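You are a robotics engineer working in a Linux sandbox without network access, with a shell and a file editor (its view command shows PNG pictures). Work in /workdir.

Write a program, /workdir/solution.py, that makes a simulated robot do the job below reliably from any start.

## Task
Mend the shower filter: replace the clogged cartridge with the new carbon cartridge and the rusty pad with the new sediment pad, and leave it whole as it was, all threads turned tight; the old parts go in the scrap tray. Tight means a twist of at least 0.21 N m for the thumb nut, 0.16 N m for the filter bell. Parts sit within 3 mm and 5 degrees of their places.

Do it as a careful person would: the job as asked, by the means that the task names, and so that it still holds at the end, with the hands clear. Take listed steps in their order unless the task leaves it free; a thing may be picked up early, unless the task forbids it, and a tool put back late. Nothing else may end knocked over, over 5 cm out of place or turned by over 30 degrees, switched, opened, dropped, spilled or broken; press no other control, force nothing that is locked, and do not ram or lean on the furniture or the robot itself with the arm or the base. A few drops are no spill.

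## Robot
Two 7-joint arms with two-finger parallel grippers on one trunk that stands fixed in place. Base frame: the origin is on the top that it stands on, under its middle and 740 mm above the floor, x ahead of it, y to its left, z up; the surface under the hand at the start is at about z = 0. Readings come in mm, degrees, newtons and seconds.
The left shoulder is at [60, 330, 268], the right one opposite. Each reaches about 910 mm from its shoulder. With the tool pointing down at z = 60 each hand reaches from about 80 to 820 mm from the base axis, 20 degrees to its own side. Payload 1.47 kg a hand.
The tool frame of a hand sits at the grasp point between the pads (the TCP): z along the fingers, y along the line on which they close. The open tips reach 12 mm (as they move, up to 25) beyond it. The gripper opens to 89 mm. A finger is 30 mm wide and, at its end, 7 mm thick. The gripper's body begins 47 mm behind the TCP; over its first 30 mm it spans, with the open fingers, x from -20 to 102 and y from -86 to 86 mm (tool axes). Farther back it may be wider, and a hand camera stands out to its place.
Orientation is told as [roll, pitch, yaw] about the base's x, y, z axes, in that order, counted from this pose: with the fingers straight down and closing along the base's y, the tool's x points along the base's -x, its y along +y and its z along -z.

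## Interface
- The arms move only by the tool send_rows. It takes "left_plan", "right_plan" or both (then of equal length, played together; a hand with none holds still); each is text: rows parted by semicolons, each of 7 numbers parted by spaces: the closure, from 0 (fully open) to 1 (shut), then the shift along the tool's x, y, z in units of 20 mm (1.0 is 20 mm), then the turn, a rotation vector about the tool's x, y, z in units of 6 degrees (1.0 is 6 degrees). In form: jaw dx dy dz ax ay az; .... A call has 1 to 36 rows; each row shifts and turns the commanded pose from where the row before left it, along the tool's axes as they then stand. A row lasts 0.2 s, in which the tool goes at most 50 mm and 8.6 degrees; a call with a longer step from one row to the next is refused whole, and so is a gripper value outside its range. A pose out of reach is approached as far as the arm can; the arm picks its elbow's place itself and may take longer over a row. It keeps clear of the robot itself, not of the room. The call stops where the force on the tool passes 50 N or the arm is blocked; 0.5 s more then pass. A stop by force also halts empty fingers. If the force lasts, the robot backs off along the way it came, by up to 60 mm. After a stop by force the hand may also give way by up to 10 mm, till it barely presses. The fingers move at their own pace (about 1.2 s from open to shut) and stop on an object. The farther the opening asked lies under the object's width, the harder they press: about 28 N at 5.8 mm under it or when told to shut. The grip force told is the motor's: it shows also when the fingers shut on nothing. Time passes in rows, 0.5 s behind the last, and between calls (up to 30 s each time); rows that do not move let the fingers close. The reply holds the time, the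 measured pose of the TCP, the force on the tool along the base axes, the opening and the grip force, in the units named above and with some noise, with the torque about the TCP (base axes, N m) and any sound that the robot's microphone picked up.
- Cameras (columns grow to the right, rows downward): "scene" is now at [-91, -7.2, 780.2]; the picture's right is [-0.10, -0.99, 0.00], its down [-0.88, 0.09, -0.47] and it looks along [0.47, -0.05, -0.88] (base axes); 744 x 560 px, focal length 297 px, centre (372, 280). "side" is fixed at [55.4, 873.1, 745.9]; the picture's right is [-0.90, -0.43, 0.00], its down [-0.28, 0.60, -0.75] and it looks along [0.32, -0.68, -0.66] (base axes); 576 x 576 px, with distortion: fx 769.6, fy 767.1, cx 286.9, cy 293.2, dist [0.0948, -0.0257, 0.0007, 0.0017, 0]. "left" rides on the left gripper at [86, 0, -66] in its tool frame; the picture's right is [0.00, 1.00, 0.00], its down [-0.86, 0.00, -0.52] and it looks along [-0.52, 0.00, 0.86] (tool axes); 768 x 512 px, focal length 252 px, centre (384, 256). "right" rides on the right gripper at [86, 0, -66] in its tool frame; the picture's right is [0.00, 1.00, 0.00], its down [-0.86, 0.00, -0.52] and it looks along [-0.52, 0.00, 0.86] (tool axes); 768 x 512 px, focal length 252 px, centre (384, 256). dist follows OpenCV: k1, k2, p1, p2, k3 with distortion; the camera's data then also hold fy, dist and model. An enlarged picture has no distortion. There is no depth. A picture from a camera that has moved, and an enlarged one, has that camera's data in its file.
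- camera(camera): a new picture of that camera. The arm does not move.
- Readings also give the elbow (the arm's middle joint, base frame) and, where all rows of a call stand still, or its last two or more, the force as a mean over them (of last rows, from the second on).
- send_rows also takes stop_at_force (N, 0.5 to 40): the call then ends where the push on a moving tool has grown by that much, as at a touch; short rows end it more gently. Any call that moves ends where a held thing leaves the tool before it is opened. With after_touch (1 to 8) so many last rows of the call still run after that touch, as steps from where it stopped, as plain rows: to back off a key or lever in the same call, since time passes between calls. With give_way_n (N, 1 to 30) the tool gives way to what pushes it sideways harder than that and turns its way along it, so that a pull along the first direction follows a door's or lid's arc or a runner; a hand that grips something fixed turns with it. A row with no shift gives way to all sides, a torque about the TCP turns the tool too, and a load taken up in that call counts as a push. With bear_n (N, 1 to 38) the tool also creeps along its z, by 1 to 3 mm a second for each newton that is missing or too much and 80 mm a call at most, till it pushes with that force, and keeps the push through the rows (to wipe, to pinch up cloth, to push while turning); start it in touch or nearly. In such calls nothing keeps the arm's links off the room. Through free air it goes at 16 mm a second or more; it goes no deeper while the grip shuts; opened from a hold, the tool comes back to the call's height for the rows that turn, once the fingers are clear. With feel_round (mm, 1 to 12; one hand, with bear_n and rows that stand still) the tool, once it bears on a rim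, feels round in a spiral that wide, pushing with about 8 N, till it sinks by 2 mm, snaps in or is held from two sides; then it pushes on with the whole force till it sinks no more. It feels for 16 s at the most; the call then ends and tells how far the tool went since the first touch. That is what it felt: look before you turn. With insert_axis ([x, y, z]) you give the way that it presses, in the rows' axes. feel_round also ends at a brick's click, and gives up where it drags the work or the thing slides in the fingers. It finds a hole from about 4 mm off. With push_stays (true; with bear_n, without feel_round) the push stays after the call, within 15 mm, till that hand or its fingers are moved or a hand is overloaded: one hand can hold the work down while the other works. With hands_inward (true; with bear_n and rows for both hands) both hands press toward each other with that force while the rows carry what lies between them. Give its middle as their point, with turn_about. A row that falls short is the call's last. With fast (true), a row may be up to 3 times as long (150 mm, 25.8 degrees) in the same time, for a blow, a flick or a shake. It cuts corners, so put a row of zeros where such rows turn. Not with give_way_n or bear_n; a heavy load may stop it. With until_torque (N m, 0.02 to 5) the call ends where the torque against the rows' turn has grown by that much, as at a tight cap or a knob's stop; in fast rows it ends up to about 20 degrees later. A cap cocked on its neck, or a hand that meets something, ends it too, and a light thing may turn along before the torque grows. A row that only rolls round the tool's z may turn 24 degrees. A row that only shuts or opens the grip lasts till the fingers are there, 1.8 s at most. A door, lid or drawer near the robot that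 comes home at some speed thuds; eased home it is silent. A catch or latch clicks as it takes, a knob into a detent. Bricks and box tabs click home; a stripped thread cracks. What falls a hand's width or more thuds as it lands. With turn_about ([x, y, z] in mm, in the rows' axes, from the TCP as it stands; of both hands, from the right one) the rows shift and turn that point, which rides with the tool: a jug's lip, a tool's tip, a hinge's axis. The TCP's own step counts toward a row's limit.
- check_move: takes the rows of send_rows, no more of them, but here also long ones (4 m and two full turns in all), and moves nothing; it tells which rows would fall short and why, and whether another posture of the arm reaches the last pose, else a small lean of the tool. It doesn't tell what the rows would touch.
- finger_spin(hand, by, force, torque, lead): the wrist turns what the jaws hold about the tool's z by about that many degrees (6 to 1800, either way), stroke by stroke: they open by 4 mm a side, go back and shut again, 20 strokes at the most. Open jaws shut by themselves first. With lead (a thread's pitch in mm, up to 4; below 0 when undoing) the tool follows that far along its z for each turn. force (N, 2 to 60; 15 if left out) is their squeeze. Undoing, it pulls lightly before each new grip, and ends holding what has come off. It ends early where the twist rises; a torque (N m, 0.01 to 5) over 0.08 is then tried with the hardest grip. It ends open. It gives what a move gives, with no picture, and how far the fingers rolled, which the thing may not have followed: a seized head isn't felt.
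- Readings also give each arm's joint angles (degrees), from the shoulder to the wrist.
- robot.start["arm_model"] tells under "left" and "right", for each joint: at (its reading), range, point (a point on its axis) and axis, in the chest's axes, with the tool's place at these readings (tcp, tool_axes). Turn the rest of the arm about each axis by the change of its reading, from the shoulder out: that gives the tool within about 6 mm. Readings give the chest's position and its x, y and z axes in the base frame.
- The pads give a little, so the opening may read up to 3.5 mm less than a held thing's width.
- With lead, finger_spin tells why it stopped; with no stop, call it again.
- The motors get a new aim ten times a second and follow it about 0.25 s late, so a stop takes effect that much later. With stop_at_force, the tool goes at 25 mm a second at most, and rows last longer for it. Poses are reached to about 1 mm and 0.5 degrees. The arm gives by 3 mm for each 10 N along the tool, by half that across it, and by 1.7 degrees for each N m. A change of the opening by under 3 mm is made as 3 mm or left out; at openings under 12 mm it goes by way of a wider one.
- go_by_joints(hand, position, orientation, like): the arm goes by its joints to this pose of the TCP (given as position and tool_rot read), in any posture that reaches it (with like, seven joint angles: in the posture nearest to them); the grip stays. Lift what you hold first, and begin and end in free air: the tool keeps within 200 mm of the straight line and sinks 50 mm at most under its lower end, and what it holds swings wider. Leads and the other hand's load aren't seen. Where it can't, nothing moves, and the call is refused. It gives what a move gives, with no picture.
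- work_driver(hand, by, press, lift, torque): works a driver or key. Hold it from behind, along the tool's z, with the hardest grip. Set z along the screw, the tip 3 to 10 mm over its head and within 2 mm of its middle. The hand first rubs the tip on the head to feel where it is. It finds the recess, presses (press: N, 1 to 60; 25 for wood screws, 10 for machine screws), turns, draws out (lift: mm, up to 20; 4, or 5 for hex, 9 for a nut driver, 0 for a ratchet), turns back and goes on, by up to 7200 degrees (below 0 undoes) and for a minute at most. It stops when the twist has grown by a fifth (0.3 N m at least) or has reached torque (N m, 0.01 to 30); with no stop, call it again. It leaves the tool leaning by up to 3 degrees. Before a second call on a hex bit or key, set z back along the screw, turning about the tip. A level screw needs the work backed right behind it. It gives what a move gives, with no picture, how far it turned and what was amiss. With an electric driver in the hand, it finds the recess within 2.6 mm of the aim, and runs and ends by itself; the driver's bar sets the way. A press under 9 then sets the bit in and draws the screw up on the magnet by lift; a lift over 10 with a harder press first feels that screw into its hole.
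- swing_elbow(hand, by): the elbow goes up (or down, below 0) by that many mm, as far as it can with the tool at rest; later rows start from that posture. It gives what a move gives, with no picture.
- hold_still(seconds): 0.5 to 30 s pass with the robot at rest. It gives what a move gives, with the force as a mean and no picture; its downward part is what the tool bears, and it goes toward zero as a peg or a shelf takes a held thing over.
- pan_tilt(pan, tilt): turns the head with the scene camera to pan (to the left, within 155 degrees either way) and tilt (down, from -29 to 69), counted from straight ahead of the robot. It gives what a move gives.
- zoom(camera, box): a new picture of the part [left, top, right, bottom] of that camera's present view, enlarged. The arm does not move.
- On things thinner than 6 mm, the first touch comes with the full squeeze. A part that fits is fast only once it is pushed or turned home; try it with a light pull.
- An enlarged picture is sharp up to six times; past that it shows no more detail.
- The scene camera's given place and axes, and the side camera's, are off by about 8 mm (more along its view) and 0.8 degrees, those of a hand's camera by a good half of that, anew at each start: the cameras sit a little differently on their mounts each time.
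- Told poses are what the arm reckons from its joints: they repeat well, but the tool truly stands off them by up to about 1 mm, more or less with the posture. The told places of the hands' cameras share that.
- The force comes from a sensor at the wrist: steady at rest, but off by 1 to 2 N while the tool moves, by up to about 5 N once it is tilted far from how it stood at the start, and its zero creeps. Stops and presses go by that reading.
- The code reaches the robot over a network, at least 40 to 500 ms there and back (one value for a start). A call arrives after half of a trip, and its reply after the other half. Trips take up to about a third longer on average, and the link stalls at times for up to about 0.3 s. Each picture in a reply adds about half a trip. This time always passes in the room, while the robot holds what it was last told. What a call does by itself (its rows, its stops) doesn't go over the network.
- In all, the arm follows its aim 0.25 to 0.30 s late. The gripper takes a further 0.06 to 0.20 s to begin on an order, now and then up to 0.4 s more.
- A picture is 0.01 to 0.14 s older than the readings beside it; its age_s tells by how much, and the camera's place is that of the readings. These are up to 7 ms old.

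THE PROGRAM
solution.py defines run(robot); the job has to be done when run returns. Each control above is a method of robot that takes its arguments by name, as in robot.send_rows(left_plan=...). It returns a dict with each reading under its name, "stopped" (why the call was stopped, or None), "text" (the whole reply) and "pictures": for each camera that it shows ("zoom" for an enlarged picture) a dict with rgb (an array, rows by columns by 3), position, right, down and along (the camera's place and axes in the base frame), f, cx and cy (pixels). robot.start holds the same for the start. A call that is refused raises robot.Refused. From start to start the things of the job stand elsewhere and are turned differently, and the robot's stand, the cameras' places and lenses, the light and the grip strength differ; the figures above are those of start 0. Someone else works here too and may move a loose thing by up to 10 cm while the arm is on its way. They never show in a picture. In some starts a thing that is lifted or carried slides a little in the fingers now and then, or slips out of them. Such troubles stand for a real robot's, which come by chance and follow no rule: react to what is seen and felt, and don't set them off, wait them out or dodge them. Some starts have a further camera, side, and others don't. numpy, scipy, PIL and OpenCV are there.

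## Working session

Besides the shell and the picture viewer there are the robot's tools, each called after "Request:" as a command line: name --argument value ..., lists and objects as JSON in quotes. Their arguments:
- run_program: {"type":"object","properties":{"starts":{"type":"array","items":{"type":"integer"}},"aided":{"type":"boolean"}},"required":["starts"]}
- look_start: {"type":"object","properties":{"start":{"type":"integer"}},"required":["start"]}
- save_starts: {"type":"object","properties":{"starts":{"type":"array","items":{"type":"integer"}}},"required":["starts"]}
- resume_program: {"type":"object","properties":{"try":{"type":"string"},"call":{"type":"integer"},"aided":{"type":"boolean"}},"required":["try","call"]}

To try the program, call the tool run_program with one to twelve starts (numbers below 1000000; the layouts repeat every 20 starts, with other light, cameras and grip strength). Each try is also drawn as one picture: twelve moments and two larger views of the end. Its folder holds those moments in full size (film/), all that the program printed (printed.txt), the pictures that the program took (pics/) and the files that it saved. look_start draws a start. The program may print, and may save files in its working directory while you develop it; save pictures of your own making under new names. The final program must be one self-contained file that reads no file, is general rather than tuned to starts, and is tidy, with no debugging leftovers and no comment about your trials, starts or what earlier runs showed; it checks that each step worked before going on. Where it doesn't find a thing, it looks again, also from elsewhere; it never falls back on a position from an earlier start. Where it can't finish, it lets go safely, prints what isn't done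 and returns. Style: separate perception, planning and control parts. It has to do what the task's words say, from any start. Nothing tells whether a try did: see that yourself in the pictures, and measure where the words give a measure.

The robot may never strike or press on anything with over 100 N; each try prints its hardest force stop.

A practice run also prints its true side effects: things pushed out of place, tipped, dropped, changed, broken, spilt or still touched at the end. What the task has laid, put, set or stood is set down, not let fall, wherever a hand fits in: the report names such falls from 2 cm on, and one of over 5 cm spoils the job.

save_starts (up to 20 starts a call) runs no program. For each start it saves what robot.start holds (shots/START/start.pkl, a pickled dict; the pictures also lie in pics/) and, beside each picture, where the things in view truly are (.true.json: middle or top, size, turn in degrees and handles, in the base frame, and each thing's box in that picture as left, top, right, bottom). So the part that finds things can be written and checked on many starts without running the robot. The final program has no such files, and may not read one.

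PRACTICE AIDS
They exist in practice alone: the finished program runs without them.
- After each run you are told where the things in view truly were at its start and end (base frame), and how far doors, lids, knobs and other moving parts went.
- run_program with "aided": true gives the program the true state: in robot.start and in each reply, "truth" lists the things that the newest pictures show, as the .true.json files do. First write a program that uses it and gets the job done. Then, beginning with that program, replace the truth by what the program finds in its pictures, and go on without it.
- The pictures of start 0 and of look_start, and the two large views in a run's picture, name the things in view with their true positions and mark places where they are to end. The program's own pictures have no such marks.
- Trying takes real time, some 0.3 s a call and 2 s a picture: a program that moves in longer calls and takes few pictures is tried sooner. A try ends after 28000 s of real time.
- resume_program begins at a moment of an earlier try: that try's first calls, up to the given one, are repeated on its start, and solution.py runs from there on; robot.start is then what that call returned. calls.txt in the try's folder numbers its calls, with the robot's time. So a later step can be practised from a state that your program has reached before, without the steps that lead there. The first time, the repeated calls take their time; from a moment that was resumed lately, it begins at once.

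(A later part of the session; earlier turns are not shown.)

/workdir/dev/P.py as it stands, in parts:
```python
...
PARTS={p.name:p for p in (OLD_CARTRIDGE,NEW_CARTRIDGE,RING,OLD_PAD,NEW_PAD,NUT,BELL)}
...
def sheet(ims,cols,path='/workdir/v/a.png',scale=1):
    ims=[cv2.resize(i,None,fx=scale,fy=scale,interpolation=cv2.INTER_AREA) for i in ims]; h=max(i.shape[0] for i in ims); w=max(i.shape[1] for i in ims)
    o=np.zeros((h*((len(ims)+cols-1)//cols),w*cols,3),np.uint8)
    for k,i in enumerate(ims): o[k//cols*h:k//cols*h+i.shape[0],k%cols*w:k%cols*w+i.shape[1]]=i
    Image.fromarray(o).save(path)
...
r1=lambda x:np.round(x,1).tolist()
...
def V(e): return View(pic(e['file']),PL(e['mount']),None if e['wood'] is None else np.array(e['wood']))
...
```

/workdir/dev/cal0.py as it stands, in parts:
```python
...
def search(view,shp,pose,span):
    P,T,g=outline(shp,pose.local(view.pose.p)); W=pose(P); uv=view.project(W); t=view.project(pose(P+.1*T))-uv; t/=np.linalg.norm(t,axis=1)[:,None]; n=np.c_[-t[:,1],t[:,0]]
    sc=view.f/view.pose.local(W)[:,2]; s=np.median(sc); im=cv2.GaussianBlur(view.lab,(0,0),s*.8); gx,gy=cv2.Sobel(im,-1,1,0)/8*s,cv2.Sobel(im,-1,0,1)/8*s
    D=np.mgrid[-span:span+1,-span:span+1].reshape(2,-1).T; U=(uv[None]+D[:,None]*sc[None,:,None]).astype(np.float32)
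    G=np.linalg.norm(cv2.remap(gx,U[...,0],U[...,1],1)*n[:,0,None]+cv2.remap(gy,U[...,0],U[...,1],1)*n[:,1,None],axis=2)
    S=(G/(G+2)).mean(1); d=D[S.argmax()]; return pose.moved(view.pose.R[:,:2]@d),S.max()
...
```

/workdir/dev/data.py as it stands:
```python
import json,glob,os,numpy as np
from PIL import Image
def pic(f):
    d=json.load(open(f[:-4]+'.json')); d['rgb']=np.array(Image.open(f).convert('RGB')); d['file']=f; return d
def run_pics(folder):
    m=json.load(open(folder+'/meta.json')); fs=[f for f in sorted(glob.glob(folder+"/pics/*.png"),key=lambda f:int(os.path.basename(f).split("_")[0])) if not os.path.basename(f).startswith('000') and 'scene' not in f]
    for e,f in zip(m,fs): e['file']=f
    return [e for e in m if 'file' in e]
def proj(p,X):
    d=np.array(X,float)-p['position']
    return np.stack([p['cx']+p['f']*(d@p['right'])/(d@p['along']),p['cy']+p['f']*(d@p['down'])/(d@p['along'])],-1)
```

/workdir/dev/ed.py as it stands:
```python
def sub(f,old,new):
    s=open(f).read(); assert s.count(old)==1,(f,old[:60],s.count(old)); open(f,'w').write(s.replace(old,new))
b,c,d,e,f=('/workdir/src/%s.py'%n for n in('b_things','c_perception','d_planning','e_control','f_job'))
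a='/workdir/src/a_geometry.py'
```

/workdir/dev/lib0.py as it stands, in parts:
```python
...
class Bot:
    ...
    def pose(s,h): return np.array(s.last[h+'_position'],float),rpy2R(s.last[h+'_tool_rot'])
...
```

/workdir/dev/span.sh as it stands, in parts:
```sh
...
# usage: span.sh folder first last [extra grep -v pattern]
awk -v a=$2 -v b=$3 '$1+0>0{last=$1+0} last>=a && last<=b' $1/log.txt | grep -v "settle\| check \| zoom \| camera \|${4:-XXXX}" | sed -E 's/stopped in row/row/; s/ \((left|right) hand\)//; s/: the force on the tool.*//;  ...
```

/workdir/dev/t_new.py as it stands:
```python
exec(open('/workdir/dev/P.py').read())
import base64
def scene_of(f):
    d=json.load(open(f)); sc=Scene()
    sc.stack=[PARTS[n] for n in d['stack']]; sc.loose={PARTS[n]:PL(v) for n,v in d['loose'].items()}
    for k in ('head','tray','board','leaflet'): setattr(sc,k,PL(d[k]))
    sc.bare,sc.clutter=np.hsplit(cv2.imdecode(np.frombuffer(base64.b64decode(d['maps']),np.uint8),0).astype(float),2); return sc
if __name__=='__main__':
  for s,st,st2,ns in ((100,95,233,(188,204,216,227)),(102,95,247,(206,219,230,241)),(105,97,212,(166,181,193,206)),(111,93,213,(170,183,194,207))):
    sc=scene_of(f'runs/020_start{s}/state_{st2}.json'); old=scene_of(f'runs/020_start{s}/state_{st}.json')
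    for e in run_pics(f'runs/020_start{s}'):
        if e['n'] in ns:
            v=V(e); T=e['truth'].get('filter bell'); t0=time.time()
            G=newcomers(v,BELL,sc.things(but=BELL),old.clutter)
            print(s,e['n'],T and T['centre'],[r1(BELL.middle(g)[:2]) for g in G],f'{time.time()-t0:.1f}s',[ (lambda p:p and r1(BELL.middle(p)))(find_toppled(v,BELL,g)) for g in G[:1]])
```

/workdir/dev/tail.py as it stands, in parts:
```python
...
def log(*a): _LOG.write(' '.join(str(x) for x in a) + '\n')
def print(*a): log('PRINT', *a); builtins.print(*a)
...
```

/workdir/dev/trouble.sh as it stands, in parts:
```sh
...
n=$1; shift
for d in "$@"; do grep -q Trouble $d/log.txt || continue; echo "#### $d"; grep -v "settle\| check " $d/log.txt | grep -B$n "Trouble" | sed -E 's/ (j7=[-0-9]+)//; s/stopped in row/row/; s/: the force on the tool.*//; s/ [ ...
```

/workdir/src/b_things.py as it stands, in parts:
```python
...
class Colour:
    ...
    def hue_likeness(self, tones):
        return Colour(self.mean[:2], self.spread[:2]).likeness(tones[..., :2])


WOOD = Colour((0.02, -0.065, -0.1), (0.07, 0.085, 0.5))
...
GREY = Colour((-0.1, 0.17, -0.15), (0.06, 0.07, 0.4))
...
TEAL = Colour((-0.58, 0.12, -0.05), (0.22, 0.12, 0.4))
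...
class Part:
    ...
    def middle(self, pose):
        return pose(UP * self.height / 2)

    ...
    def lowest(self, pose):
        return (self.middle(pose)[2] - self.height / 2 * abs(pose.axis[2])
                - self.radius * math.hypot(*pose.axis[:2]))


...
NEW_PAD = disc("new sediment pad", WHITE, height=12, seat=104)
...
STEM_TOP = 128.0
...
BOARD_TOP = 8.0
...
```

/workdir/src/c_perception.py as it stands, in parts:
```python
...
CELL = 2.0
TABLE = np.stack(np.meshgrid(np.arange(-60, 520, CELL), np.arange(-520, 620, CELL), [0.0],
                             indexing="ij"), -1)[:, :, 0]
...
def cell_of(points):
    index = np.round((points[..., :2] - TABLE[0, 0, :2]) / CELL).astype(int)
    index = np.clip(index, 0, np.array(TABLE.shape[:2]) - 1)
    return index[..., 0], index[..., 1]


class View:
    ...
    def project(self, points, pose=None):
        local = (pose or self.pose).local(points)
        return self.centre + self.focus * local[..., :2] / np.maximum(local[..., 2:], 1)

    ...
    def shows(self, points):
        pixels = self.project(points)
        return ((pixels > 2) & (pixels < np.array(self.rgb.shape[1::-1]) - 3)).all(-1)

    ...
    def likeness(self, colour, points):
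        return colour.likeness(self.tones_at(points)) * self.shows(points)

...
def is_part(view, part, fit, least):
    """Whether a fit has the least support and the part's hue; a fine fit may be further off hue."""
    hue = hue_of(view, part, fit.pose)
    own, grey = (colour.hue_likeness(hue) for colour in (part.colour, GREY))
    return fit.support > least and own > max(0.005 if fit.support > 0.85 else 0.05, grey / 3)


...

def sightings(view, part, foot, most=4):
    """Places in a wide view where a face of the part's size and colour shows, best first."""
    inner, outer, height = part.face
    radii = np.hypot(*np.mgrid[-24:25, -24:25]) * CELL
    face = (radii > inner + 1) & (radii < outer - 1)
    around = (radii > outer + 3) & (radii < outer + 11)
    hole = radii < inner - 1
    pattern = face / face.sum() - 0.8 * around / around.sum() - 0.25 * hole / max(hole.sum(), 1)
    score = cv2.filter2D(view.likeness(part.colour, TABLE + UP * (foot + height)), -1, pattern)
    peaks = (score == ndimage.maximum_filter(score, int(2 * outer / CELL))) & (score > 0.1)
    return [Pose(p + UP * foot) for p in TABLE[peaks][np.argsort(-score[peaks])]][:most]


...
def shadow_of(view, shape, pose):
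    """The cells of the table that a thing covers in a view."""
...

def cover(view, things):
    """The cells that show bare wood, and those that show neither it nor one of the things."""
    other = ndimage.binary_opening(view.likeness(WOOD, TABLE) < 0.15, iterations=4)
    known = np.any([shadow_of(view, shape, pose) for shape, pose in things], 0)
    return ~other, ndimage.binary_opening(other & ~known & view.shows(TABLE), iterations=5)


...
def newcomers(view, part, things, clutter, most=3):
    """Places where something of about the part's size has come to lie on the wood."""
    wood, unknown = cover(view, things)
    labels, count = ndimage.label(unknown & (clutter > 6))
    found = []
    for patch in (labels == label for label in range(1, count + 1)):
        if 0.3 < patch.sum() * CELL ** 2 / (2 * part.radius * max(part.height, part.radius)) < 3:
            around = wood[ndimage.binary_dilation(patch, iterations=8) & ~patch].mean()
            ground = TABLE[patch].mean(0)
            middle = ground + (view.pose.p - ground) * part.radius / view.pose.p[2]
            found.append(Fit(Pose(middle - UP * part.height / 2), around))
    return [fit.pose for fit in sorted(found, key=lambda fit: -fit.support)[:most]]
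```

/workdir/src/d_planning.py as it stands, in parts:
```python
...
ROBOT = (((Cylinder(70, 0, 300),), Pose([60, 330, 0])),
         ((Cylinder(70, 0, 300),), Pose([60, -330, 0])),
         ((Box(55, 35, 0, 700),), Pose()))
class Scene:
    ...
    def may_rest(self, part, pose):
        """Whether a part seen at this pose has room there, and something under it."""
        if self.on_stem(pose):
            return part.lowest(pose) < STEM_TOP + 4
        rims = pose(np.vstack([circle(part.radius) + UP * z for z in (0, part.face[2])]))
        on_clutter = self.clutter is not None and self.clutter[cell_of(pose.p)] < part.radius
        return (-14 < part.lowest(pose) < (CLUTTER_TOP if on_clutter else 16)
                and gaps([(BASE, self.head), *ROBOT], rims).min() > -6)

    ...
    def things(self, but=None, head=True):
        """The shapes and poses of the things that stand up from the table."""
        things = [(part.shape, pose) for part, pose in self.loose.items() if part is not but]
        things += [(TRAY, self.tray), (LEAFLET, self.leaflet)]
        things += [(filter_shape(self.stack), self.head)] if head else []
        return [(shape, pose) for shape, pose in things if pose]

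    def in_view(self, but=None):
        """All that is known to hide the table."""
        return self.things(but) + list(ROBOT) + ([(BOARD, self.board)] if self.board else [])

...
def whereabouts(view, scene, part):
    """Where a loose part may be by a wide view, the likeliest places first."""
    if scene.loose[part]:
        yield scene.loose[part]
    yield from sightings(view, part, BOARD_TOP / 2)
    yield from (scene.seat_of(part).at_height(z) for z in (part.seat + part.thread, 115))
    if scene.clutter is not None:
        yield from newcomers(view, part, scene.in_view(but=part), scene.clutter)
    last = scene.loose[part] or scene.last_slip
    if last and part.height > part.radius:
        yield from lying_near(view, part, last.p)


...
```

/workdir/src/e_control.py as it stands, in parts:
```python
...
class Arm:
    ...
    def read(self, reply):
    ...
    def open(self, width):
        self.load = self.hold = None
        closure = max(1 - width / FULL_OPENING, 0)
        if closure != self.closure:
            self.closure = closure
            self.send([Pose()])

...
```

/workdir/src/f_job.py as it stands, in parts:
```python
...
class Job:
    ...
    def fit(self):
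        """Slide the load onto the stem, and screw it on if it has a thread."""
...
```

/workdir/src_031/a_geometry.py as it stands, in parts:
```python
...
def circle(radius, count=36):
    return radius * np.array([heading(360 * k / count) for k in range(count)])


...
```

```bash
cd /workdir; cat dev/P.py; cat dev/lying.py; cat dev/t_edge.py; ls runs/037_start176/pics | sed -n 60,110p | tr '\n' ' '
```

```text
import sys,warnings,time; sys.path.insert(0,'/workdir/dev')
from data import *
for f in ('a_geometry','b_things','c_perception','d_planning','e_control','f_job'): exec(compile(open(f'/workdir/src/{f}.py').read(),f,'exec'))
PARTS={p.name:p for p in (OLD_CARTRIDGE,NEW_CARTRIDGE,RING,OLD_PAD,NEW_PAD,NUT,BELL)}
def draw(view,items,im=None,col=(255,0,0)):
    im=view.rgb.astype(np.uint8).copy() if im is None else im
    for shape,pose in items:
        if pose is None: continue
        for u in view.outline(shape,pose)[1]: cv2.circle(im,tuple(int(v) for v in np.round(u*16)),16,col,-1,cv2.LINE_AA,4)
    return im
def sheet(ims,cols,path='/workdir/v/a.png',scale=1):
    ims=[cv2.resize(i,None,fx=scale,fy=scale,interpolation=cv2.INTER_AREA) for i in ims]; h=max(i.shape[0] for i in ims); w=max(i.shape[1] for i in ims)
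    o=np.zeros((h*((len(ims)+cols-1)//cols),w*cols,3),np.uint8)
    for k,i in enumerate(ims): o[k//cols*h:k//cols*h+i.shape[0],k%cols*w:k%cols*w+i.shape[1]]=i
    Image.fromarray(o).save(path)
def centre(part,pose): return pose(UP*part.height/2)
r1=lambda x:np.round(x,1).tolist()
def PL(v): return None if v is None else Pose(v[:3],turn(v[3:]))
def V(e): return View(pic(e['file']),PL(e['mount']),None if e['wood'] is None else np.array(e['wood']))
def calls(pattern,fn):
    for d in sorted(glob.glob(pattern)):
        if not os.path.exists(d+'/meta.json'): continue
        for e in run_pics(d):
            for c in e.get('calls',[]):
                if c['fn']==fn: yield d,e,c
__name__='x'
exec(open('/workdir/dev/t_new.py').read())
def lying_pics(kind):
    for d in sorted(glob.glob('runs/0*_start*')):
        if not os.path.exists(d+'/meta.json') or int(d[5:8])<18: continue
        for e in run_pics(d):
            T=e['truth'].get('filter bell')
            if T and 60<T['tilt']<120 and 20<T['centre'][2]<60 and not e['load'] and e['tag'].endswith(kind): yield d,e,T
exec(open('/workdir/dev/lying.py').read())
sc=scene_of('/workdir/runs/031_start160/state_433.json'); sc.remove(NUT)
for m,t in (([-34,-23,16],86),([-30,18,16],48),([188,-7,15],87),([227,51,11],89),([247,33,13],84),([231,91,18],89)):
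    print(m,[int(sc.may_rest(NUT,Pose(m,turn(t*heading(w)))@Pose(-7*UP))) for w in range(0,180,30)])
for part in (NUT,RING,NEW_PAD,NEW_CARTRIDGE): print(part.name,[(round(angle(g.axis,-UP)*np.sign(g.axis[0])),round(c)) for g,c in tip_grips(part,90,(0,3))][8:])
for part in (NUT,RING,NEW_CARTRIDGE):
  for c in ([231,91],[300,60],[265,45],[170,80]):
    out=[]
    for w in range(-102,78,30):
        p=Pose([*c,part.radius],swing(UP,heading(w)))@Pose(-UP*part.height/2); s=''
        for hand in ('left','right'):
            G=grips(sc,hand,tool_down([220,0,400],180),part,p)
            s+=f"{angle(hold_of(part,G[0],p).axis,-UP):3.0f}/{clearances(sc,G[:1],part,part.width,False)[0][0]:<3.0f}"+("" if w!=-12 else f"[{len(placings(sc,hand,G[0],part,hold_of(part,G[0],p),ASIDE))}]") if G else '   -   '
        out.append(s)
    print(part.name[:9],c,'|'.join(out))
278_zoom.png 284_zoom.json 284_zoom.png 291_zoom.json 291_zoom.png 306_zoom.json 306_zoom.png 312_zoom.json 312_zoom.png 321_zoom.json 321_zoom.png 334_zoom.json 334_zoom.png 335_zoom.json 335_zoom.png 342_zoom.json 342_zoom.png 352_zoom.json 352_zoom.png 370_zoom.json 370_zoom.png 371_zoom.json 371_zoom.png 381_zoom.json 381_zoom.png 390_zoom.json 390_zoom.png 420_left.json 420_left.png 421_zoom.json 421_zoom.png 422_zoom.json 422_zoom.png 423_zoom.json 423_zoom.png 424_zoom.json 424_zoom.png 425_zoom.json 425_zoom.png 426_zoom.json 426_zoom.png 427_zoom.json 427_zoom.png 436_zoom.json 436_zoom.png 442_zoom.json 442_zoom.png 457_zoom.json 457_zoom.png 464_zoom.json 464_zoom.png 
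```

```bash
cd /workdir; cat dev/t_new.py | head -30; cat > dev/t_pad.py <<'E'
exec(open('/workdir/dev/lying.py').read())
d='runs/037_start176'; sc=scene_of(d+'/state_504.json'); sc.loose[NEW_PAD]=None
ims=[]
for e in run_pics(d):
    if e['n'] in (484,485,486,483,482,499,518) and e['tag'].endswith('look'):
        v=V(e); T=e['truth'].get('new sediment pad'); print(e['n'],T and T['centre'])
        print(' sight',[r1(p.p) for p in sightings(v,NEW_PAD,4)]); print(' new',[r1(p.p) for p in newcomers(v,NEW_PAD,sc.in_view(but=NEW_PAD),sc.clutter)])
        im=v.rgb.astype(np.uint8).copy(); u=v.project(np.array([147,-143,24.])); cv2.circle(im,tuple(int(x) for x in u),30,(255,0,0),1); ims.append(im)
print(sc.clutter[cell_of(np.array([147,-143,24.]))])
sheet(ims[:2],2)
E
python dev/t_pad.py 2>&1 | tail; grep -n "camera" runs/037_start176/log.txt | sed -n 1,20p
```

```text
exec(open('/workdir/dev/P.py').read())
import base64
def scene_of(f):
    d=json.load(open(f)); sc=Scene()
    sc.stack=[PARTS[n] for n in d['stack']]; sc.loose={PARTS[n]:PL(v) for n,v in d['loose'].items()}
    for k in ('head','tray','board','leaflet'): setattr(sc,k,PL(d[k]))
    sc.bare,sc.clutter=np.hsplit(cv2.imdecode(np.frombuffer(base64.b64decode(d['maps']),np.uint8),0).astype(float),2); return sc
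if __name__=='__main__':
  for s,st,st2,ns in ((100,95,233,(188,204,216,227)),(102,95,247,(206,219,230,241)),(105,97,212,(166,181,193,206)),(111,93,213,(170,183,194,207))):
    sc=scene_of(f'runs/020_start{s}/state_{st2}.json'); old=scene_of(f'runs/020_start{s}/state_{st}.json')
    for e in run_pics(f'runs/020_start{s}'):
        if e['n'] in ns:
            v=V(e); T=e['truth'].get('filter bell'); t0=time.time()
            G=newcomers(v,BELL,sc.things(but=BELL),old.clutter)
            print(s,e['n'],T and T['centre'],[r1(BELL.middle(g)[:2]) for g in G],f'{time.time()-t0:.1f}s',[ (lambda p:p and r1(BELL.middle(p)))(find_toppled(v,BELL,g)) for g in G[:1]])
499 [147.0, -143.0, 24.0]
 sight [[64.0, 284.0, 4.0], [236.0, 122.0, 4.0], [100.0, 306.0, 4.0], [198.0, 108.0, 4.0]]
 new [[-30.0, 363.9, 18.9]]
518 [147.0, -143.0, 24.0]
 sight [[58.0, 284.0, 4.0], [54.0, -286.0, 4.0], [272.0, -358.0, 4.0], [214.0, 36.0, 4.0]]
 new []
245.0
9:10 camera begin/survey/calibrate/look
45:52 camera begin/survey/look
203:213 camera recover/survey/look
369:374 camera _on_edge/survey/look
482:481 camera _on_edge/survey/look
517:499 camera _on_edge/survey/look
548:518 camera recover/survey/look
584:535 camera recover/survey/look
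603:551 camera recover/survey/look
638:567 camera recover/survey/look
660:586 camera recover/survey/look
698:605 camera recover/survey/look
717:621 camera recover/survey/look
751:639 camera recover/survey/calibrate/look
790:684 camera recover/survey/look
815:700 camera recover/survey/look
```

```bash
cd /workdir; cat > dev/t_pad.py <<'E'
exec(open('/workdir/dev/lying.py').read())
d='runs/037_start176'; sc=scene_of(d+'/state_381.json'); sc2=scene_of(d+'/state_504.json'); sc2.loose[NEW_PAD]=None
ims=[]
for e in run_pics(d):
    if e['n'] in (481,499):
        v=V(e); T=e['truth'].get('new sediment pad'); print(e['n'],T and T['centre'])
        print(' new',[r1(p.p) for p in newcomers(v,NEW_PAD,sc2.in_view(but=NEW_PAD),sc.clutter)])
        im=v.rgb.astype(np.uint8).copy(); u=v.project(np.array([147,-143,24.])); cv2.circle(im,tuple(int(x) for x in u),30,(255,0,0),1); ims.append(im)
        wood,unk=cover(v,sc2.in_view(but=NEW_PAD)); m=np.stack([wood*255,unk*255,(v.likeness(WOOD,TABLE)<0.15)*255],-1).astype(np.uint8)[::-1,::-1]; ims.append(np.ascontiguousarray(m))
sheet(ims,2)
E
python dev/t_pad.py 2>&1 | tail
```

```text
481 [147.0, -143.0, 24.0]
 new []
499 [147.0, -143.0, 24.0]
 new [[-30.0, 363.9, 18.9]]
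```

View /workdir/v/a.png

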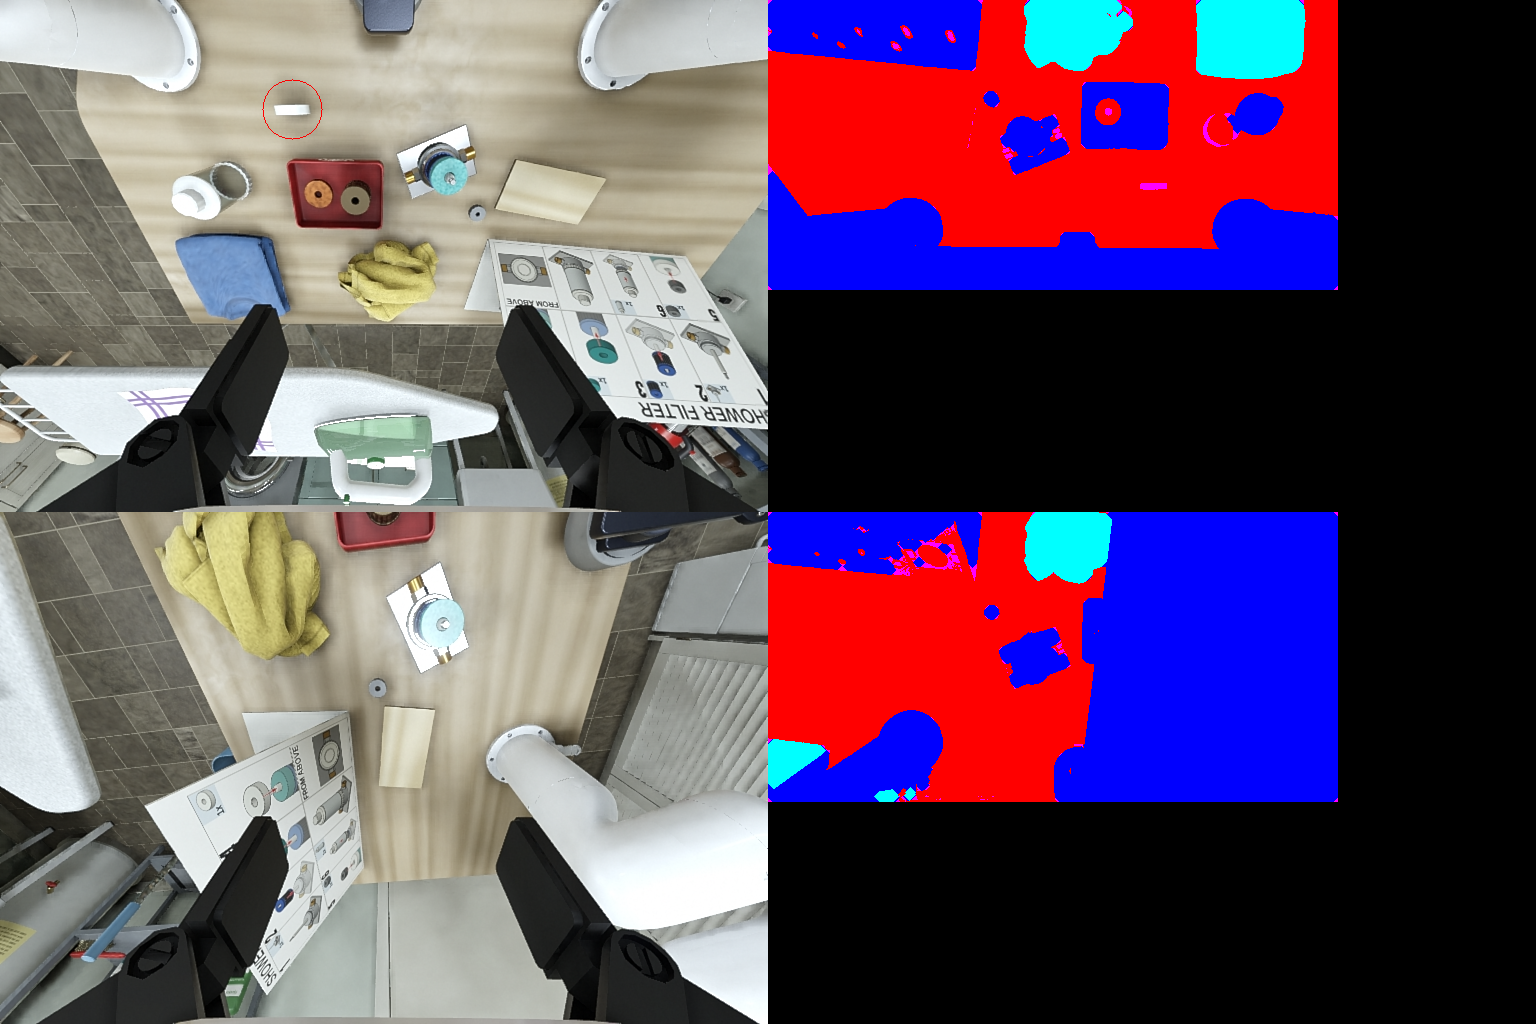

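```bash
cd /workdir; python - <<'E'
exec(open('dev/ed.py').read())
sub(c,'''def cover(view, things):
    """The cells that show bare wood, and those that show neither it nor one of the things."""
    other = ndimage.binary_opening(view.likeness(WOOD, TABLE) < 0.15, iterations=4)
    known = np.any([shadow_of(view, shape, pose) for shape, pose in things], 0)
    return ~other, ndimage.binary_opening(other & ~known & view.shows(TABLE), iterations=5)
''','''def covered(view, things):
    return np.any([shadow_of(view, shape, pose) for shape, pose in things], 0)


def cover(view, things, narrowest=20):
    """The cells that show bare wood, and patches that show neither it nor one of the things."""
    cells = int(narrowest / 2 / CELL)
    other = ndimage.binary_opening(view.likeness(WOOD, TABLE) < 0.15, iterations=min(cells, 4))
    unknown = other & ~covered(view, things) & view.shows(TABLE)
    return ~other, ndimage.binary_opening(unknown, iterations=cells)
''')
sub(c,'''    wood, unknown = cover(view, things)
''','''    wood, unknown = cover(view, things, min(part.height - 4, 20))
''')
sub(c,'''def sightings(view, part, foot, most=4):
    """Places in a wide view where a face of the part's size and colour shows, best first."""
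''','''def sightings(view, part, foot, most=4):
    """Places in a wide view where a face of the part's size and colour shows, best first."""
''')
sub(c,'''    own, grey = (colour.hue_likeness(hue) for colour in (part.colour, GREY))
    return fit.support > least and own > max(0.005 if fit.support > 0.85 else 0.05, grey / 3)
''','''    own, *rivals = (colour.hue_likeness(hue) for colour in (part.colour, GREY, TEAL))
    return fit.support > least and own > max(0.005 if fit.support > 0.85 else 0.05, max(rivals) / 3)
''')
sub(d,'''            return part.lowest(pose) < STEM_TOP + 4
''','''            return part.seat - 8 < part.middle(pose)[2] - part.height / 2 and part.lowest(pose) < STEM_TOP + 4
''')
sub(d,'''    yield from sightings(view, part, BOARD_TOP / 2)
''','''    robot = covered(view, ROBOT)
    seen = sightings(view, part, BOARD_TOP / 2, most=12)
    yield from [pose for pose in seen if not robot[cell_of(pose.p)]][:4]
''')
E
python dev/t_pad.py | tail -4; cat dev/hues.py | head -30; grep -n "def hue_likeness" -A3 src/b_things.py
```

```text
481 [147.0, -143.0, 24.0]
 new [[146.1, -143.3, 18.9]]
499 [147.0, -143.0, 24.0]
 new [[-25.9, 319.5, 18.9], [-31.5, 385.1, 18.9]]
import re,glob,sys,collections,numpy as np
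T=collections.defaultdict(list); F=[]
for f in sorted(x for p in sys.argv[1:] for x in glob.glob(p+'/log.txt')):
    for l in open(f):
        m=re.search(r'PART (.*?) ok sup (\S+) foot (\S+) .* tilt (\S+) col (\S+) err (\S+) Ttilt (\d+)(.*)',l)
        if not m or 'old' in m[8]: continue
        e=np.linalg.norm(eval(m[6])); row=[float(m[2])]+eval(m[5])
        if e<8: T[m[1]].append(row)
        elif e>15: F.append((f[5:17],m[1],row,m[3],m[4],round(e)))
for k,v in T.items():
    v=np.array(v); print(k,len(v),'| '.join(str(np.round(np.percentile(v[:,i],[0,1,50,99,100]),2).tolist()) for i in range(4)))
print(len(F)); [print(*x) for x in F[:40]]
90:    def hue_likeness(self, tones):
91-        return Colour(self.mean[:2], self.spread[:2]).likeness(tones[..., :2])
92-
93-
```

```bash
cd /workdir; python - <<'E'
exec(open('dev/ed.py').read())
sub(d,'''part.seat - 8 < part.middle(pose)[2] - part.height / 2 and part.lowest(pose) < STEM_TOP + 4''','''part.seat - 10 < part.lowest(pose) < STEM_TOP + 4''')
E
cat > dev/t_riv.py <<'E'
exec(open('/workdir/dev/P.py').read())
import re,collections
n=collections.Counter(); low=collections.defaultdict(list)
for f in sorted(glob.glob('runs/0[123]*/log.txt')):
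    for l in open(f):
        m=re.search(r'PART (.*?) ok sup (\S+) foot (\S+) .* tilt (\S+) col (\S+) err (\S+) Ttilt (\d+)(.*)',l)
        if not m or 'old' in m[8] or np.linalg.norm(eval(m[6]))>8 or float(m[4])>40: continue
        p=PARTS[m[1]]; h=np.array(eval(m[5])); own=p.colour.hue_likeness(h); n[p.name]+=1
        low[p.name].append((round(own/(TEAL.hue_likeness(h)+1e-9),2),h.tolist(),f[5:17]))
for k,v in low.items(): print(k,n[k],sorted(v)[:3])
E
python dev/t_riv.py | cut -c1-220
f(){ sed -n $2,$3p $1/log.txt | grep -v "settle\| zoom \| camera " | sed -E 's/stopped in row/row/; s/ \((left|right) hand\)//; s/: the force on the tool.*//; s/ [0-9.]+s$//; s/fetch\///; s/ j7=[-0-9]+//; s/ t=[0-9.]+//; s/ freez.*col \[[^]]*\]//' | cut -c1-175; }; grep -n "====\|EDGE" runs/037_start177/log.txt | cut -c1-100; f runs/037_start177 335 360 | tail -16; echo;  f runs/037_start177 545 566
```

```text
new carbon cartridge 558 [(np.float64(16.25), [-0.25, 0.4, -0.0], '036_start170'), (np.float64(16.52), [-0.24, 0.4, -0.03], '020_start111'), (np.float64(16.52), [-0.24, 0.4, 0.05], '020_start111')]
new sediment pad 556 [(np.float64(1.46), [-0.17, 0.23, 0.39], '024_start137'), (np.float64(4.2), [-0.14, 0.21, 0.22], '018_start124'), (np.float64(5.21), [-0.13, 0.21, 0.22], '018_start124')]
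filter bell 708 [(np.float64(3.21), [-0.03, 0.04, -0.24], '030_start143'), (np.float64(5.36), [-0.09, 0.07, -0.57], '020_start102'), (np.float64(5.39), [-0.14, 0.17, 0.43], '017_start120')]
thumb nut 526 [(np.float64(5.79), [-0.08, 0.08, -1.16], '037_start175'), (np.float64(5.8), [-0.1, 0.09, -1.4], '018_start132'), (np.float64(5.8), [-0.1, 0.09, -1.14], '014_start112')]
rusty pad 423 [(np.float64(188627.69), [0.24, -0.29, -0.03], '018_start130'), (np.float64(236081.22), [0.25, -0.29, -0.08], '014_start106'), (np.float64(236081.22), [0.25, -0.29, 0.0], '026_start146')]
mineral ring 505 [(np.float64(1.0), [-0.78, 0.12, -0.43], '014_start111'), (np.float64(1.0), [-0.77, 0.09, -0.48], '024_start147'), (np.float64(1.0), [-0.77, 0.12, -0.48], '018_start131')]
clogged cartridge 407 [(np.float64(84.92), [0.01, -0.06, -0.06], '017_start121'), (np.float64(102.08), [0.01, -0.07, -0.22], '026_start142'), (np.float64(102.08), [0.01, -0.07, -0.21], '026_start142')]
58:==== filter bell -> aside (call 59)
128:==== thumb nut -> aside (call 132)
255:==== rusty pad -> in the scrap tray (call 262)
283:==== mineral ring -> aside (call 290)
313:==== clogged cartridge -> in the scrap tray (call 321)
342:==== new carbon cartridge -> on the filter (call 350)
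423:==== new carbon cartridge -> on the filter (call 427)
582:==== mineral ring -> on the filter (call 580)
676:==== new sediment pad -> on the filter (call 668)
765:EDGE thumb nut [180.0, 174.0, 7.0] tilt 180 seen 0 call 751
766:==== thumb nut -> on the filter (call 751)
901:==== filter bell -> on the filter (call 890)
988:EDGE end [('clogged c', 25.0, 0), ('new carbo', 67.0, 0), ('mineral r', 96.0, 0), ('rusty pad', 
350 deliver/release/rise/move l p=[239.0,-217.3,176.3] r=[0.0,-0.2,95.1] F=[-0.1,0.0,-0.6] Tz=0.0 w=66.8/0  
==== new carbon cartridge -> on the filter (call 350)
353 travel/move l p=[238.8,-217.3,183.2] r=[0.0,-0.2,95.1] F=[0.1,0.0,-0.4] Tz=0.0 w=67.2/0  
354 travel/move l p=[175.2,253.1,181.2] r=[-6.3,-8.3,151.7] F=[0.3,-0.1,-0.2] Tz=0.0 w=67.2/0  
355 travel/feel_to l p=[175.9,252.9,94.4] r=[-7.5,-8.5,151.9] F=[0.1,0.1,0.0] Tz=0.0 w=67.2/0  
   PART new carbon cartridge ok sup 0.98 foot [186.0,259.8,5.4] err [0.2,-0.2,-0.1] Ttilt 14 Tyaw 81.0
360 check choose_grip/gets_to/can_follow/reaches row 4 (row 4: the arm would meet the robot's body; short by 45.0 mm and 0.0 degrees; another posture of the ar
361 check choose_grip/gets_to/can_follow/reaches row 4 (row 4: the arm would meet the robot's body; short by 45.0 mm and 0.0 degrees; another posture of the ar
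362 check choose_grip/gets_to/can_follow/reaches row 3 (row 3: the arm would meet the robot's body; short by 10.0 mm and 0.0 degrees; another posture of the ar
363 check choose_grip/gets_to/can_follow/reaches row 4 (row 4: the arm would meet the robot's body; short by 44.0 mm and 0.0 degrees; another posture of the ar
364 check choose_grip/gets_to/can_follow/reaches row 4 (row 4: the arm would meet the robot's body; short by 44.0 mm and 0.0 degrees; another posture of the ar
365 check choose_grip/gets_to/can_follow/reaches row 3 (row 3: the arm would meet the robot's body; short by 7.0 mm and 0.0 degrees; another posture of the arm
PRINT Trouble: the left arm cannot bring the new carbon cartridge on the filter.
366 recover/get_clear/rise/feel_to l p=[175.3,252.7,181.9] r=[-7.1,-8.2,151.5] F=[0.2,-0.3,-0.4] Tz=0.0 w=67.2/0  
367 recover/swap_arms/rise/move l p=[175.7,252.4,399.8] r=[-7.0,-8.1,151.5] F=[0.1,-0.2,-0.2] Tz=-0.01 w=67.2/0  
368 recover/swap_arms/go_by_joints l p=[300.3,100.4,400.4] r=[0.1,-0.3,136.3] F=[0.4,-0.3,-0.1] Tz=0.0 w=67.2/0  

   PART mineral ring ok sup 1.00 foot [371.6,-250.2,0.1] err [0.6,-0.2,0.1] Ttilt 0 Tyaw 162.0
555 _on_edge/feel_to r p=[364.6,-247.1,29.6] r=[0.4,45.1,160.3] F=[3.0,-1.0,-0.1] Tz=0.03 w=66.8/0  
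557 _on_edge/grip r p=[364.2,-247.4,29.4] r=[-0.2,44.9,159.3] F=[2.9,-1.3,0.2] Tz=0.04 w=47.9/23  
558 _on_edge/rise/move r p=[363.8,-247.5,219.6] r=[-0.2,44.8,159.4] F=[3.0,-1.2,-0.7] Tz=0.03 w=47.9/23  
559 check _on_edge/gets_to/can_follow/reaches row 5, 6, 7 (row 5: the arm would meet the other arm; short by 13.0 mm and 5.0 degrees; another posture of the
560 check _on_edge/gets_to/can_follow/reaches row 4, 5, 6 (row 4: the arm would meet the other arm; short by 30.0 mm and 10.0 degrees; no clear posture reac
561 check _on_edge/gets_to/can_follow/reaches row 4, 5, 6 (row 4: the arm would meet the other arm; short by 69.0 mm and 20.0 degrees; no clear posture reac
562 check _on_edge/gets_to/can_follow/reaches row 4, 5, 6 (row 4: the arm would meet the other arm; short by 33.0 mm and 10.0 degrees; no clear posture reac
563 check _on_edge/gets_to/can_follow/reaches row 5, 6, 7 (row 5: the arm would meet the other arm; short by 30.0 mm and 11.0 degrees; no clear posture reac
565 _on_edge/travel/move r p=[282.2,-330.1,202.8] r=[0.2,-45.2,-179.9] F=[-1.4,-1.6,3.5] Tz=-0.16 w=47.9/23  
566 _on_edge/travel/feel_to r p=[281.5,-329.6,62.5] r=[0.3,-44.8,179.6] F=[-0.9,-1.7,3.5] Tz=-0.17 w=47.9/23 STOP row 8
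PRINT Trouble: something is in the hand's way.
567 recover/get_clear/rise/feel_to r p=[280.8,-330.3,201.0] r=[0.3,-44.8,179.6] F=[-1.4,-1.7,3.5] Tz=-0.17 w=47.9/23  
569 recover/survey/visit/travel/move r p=[219.2,-0.7,401.5] r=[0.4,-0.1,0.0] F=[0.4,-0.6,0.1] Tz=0.01 w=47.9/22  
```

```bash
cd /workdir; f(){ sed -n $2,$3p $1/log.txt | grep -v "settle\| zoom \| camera " | sed -E 's/stopped in row/row/; s/ \((left|right) hand\)//; s/: the force on the tool.*//; s/ [0-9.]+s$//; s/fetch\///; s/ j7=[-0-9]+//; s/ t=[0-9.]+//; s/ freez.*col \[[^]]*\]//' | cut -c1-175; };  f runs/037_start177 652 658; sed -n 568,581p runs/037_start177/log.txt | grep "PART\|HEAD\|TRAY\|BOARD" | cut -c1-80; echo; f runs/037_start178 376 400; cat > dev/t_v.py <<'E'
exec(open('/workdir/dev/P.py').read())
d=sys.argv[1]; ns=[int(x) for x in sys.argv[2:]]
ims=[pic(e['file'])['rgb'][...,:3].astype(np.uint8) for e in run_pics(d) if e['n'] in ns]; sheet(ims,2)
E
grep -n camera runs/037_start177/log.txt | tr '\n' ' '; python dev/t_v.py runs/037_start177 572 573 574 571
```

```text
650 check _on_edge/gets_to/can_follow/reaches row 3, 4, 5, 6 (row 3: the arm would meet the other arm; short by 15.0 mm and 15.0 degrees; no clear posture r
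651 check _on_edge/gets_to/can_follow/reaches row 3, 4, 5, 6 (row 3: the arm would meet the other arm; short by 16.0 mm and 19.0 degrees; no clear posture r
652 check _on_edge/gets_to/can_follow/reaches row 3, 4, 5, 6 (row 3: the arm would meet the other arm; short by 13.0 mm and 18.0 degrees; no clear posture r
654 _on_edge/travel/move r p=[464.1,-270.9,202.2] r=[0.2,-45.0,-179.8] F=[-1.6,-1.8,3.5] Tz=-0.16 w=47.9/27  
655 _on_edge/travel/feel_to r p=[463.8,-270.6,160.5] r=[0.1,-44.9,179.8] F=[-1.5,-2.0,3.8] Tz=-0.19 w=47.9/28 STOP row 3
PRINT Trouble: something is in the hand's way.
656 recover/get_clear/rise/feel_to r p=[464.4,-270.5,202.0] r=[0.1,-45.0,179.8] F=[-1.2,-1.9,3.7] Tz=-0.2 w=47.9/28  
   FINDHEAD ok sup 0.78 p [176.2,6.5,1.3] yaw 61.7 err [0.2,-1.5,1.3] Ttilt 0 Ty
   TRAY ok sup 1.00 p [241.5,-181.1,-0.0] yaw 84.7 err [0.5,-0.1,-0.0] Ttilt 0 T
   PART new sediment pad ok sup 0.99 foot [206.6,129.2,7.9] freez 7.5 freetilt 0
   PART filter bell ok sup 0.86 foot [299.1,31.0,-0.5] freez -0.5 freetilt 0.1 t
   PART thumb nut ok sup 1.00 foot [278.5,307.4,-0.1] freez -0.0 freetilt 0.6 ti
   PART rusty pad ok sup 0.99 foot [245.8,-145.7,3.5] freez 3.6 freetilt 0.1 til
   PART clogged cartridge ok sup 0.95 foot [239.0,-216.2,4.7] freez 4.8 freetilt

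378 feel_to l p=[168.7,83.9,41.6] r=[0.0,-0.1,1.9] F=[0.1,0.3,0.1] Tz=0.0 w=67.7/0  
380 grip l p=[167.9,83.8,41.7] r=[-0.1,0.4,1.9] F=[0.2,0.3,0.6] Tz=0.0 w=50.0/28  
381 rise/move l p=[167.8,84.0,179.4] r=[0.0,0.3,1.9] F=[0.3,-0.2,-0.3] Tz=0.0 w=50.0/28  
383 deliver/carry/travel/move l p=[167.0,82.9,206.9] r=[0.0,0.2,1.9] F=[-0.1,0.1,-0.4] Tz=0.01 w=50.0/28  
384 deliver/carry/travel/move l p=[168.6,-6.5,207.6] r=[0.0,54.9,99.8] F=[-0.7,-2.1,-0.3] Tz=0.12 w=49.7/28  
   PART mineral ring ok sup 0.98 foot [169.8,-15.6,190.6] err [0.6,-0.2,0.1] Ttilt 35 Tyaw -106.0
388 deliver/set_down/lower/feel_to l p=[167.6,-6.3,178.3] r=[0.0,55.3,100.2] F=[-0.5,-2.0,-0.1] Tz=0.11 w=49.7/28  [('left hand out of reach, approached as far as the arm can'
PRINT Trouble: the arm fell short.
389 recover/get_clear/rise/feel_to l p=[167.6,-6.1,207.8] r=[-0.1,55.3,100.2] F=[-0.6,-2.0,-0.3] Tz=0.11 w=49.7/28  
390 check ry/choose_placing/gets_to/can_follow/reaches row 3, 4 (row 3: the arm would meet the robot's body; short by 97.0 mm and 0.0 degrees; another posture of the
391 check ry/choose_placing/gets_to/can_follow/reaches row 3, 4 (row 3: the arm would meet the robot's body; short by 127.0 mm and 0.0 degrees; another posture of th
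393 recover/swap_arms/deliver/carry/travel/move l p=[159.0,28.9,207.3] r=[-0.4,55.2,139.4] F=[-1.0,-0.8,-0.9] Tz=0.15 w=49.7/28  
   PART mineral ring ok sup 0.97 foot [166.7,22.6,190.7] err [1.2,-0.3,0.3] Ttilt 35 Tyaw -66.0
397 ver/swap_arms/deliver/set_down/lower/feel_to l p=[159.0,29.7,92.7] r=[-0.3,55.1,139.9] F=[-1.2,-0.8,-0.8] Tz=0.17 w=49.7/28  [('left hand out of reach, approached as far a
PRINT Trouble: the arm fell short.
398 recover/get_clear/rise/feel_to l p=[159.6,27.6,206.6] r=[-0.3,55.1,139.9] F=[-1.2,-1.0,-0.9] Tz=0.18 w=49.7/28  
399 check ry/choose_placing/gets_to/can_follow/reaches row 3, 4 (row 3: the arm would meet the robot's body; short by 32.0 mm and 0.0 degrees; another posture of the
401 recover/swap_arms/deliver/carry/travel/move l p=[162.4,-7.3,207.1] r=[0.1,54.8,120.0] F=[-0.8,-1.3,-0.3] Tz=0.16 w=49.7/28  
9:10 camera begin/survey/calibrate/look 49:56 camera begin/survey/look 368:377 camera recover/survey/calibrate/look 404:419 camera recover/survey/look 568:574 camera recover/survey/look 664:663 camera recover/survey/look 752:746 camera _on_edge/survey/look 978:971 camera survey/look 
```

```bash
cd /workdir; python dev/t_v.py runs/037_start177 574 663; grep -i -A12 "side effect" runs/037_start177/printed.txt | head; tail -3 runs/037_start177/printed.txt; sed -n 387,389p runs/037_start178/log.txt | cut -c1-420; grep -n "^388\|^397" runs/037_start178/calls.txt | cut -c1-300
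```

```text
Trouble: something is in the hand's way.
Trouble: something is in the hand's way.
The filter is mended and the old parts are in the scrap tray.
PRINT Trouble: the arm fell short.
389 recover/get_clear/rise/feel_to t=545.0 l p=[167.6,-6.1,207.8] r=[-0.1,55.3,100.2] F=[-0.6,-2.0,-0.3] Tz=0.11 j7=42 w=49.7/28  
390 check ry/choose_placing/gets_to/can_follow/reaches row 3, 4 (row 3: the arm would meet the robot's body; short by 97.0 mm and 0.0 degrees; another posture of the
388:388 543.2 s send_rows
397:397 556.6 s send_rows
```

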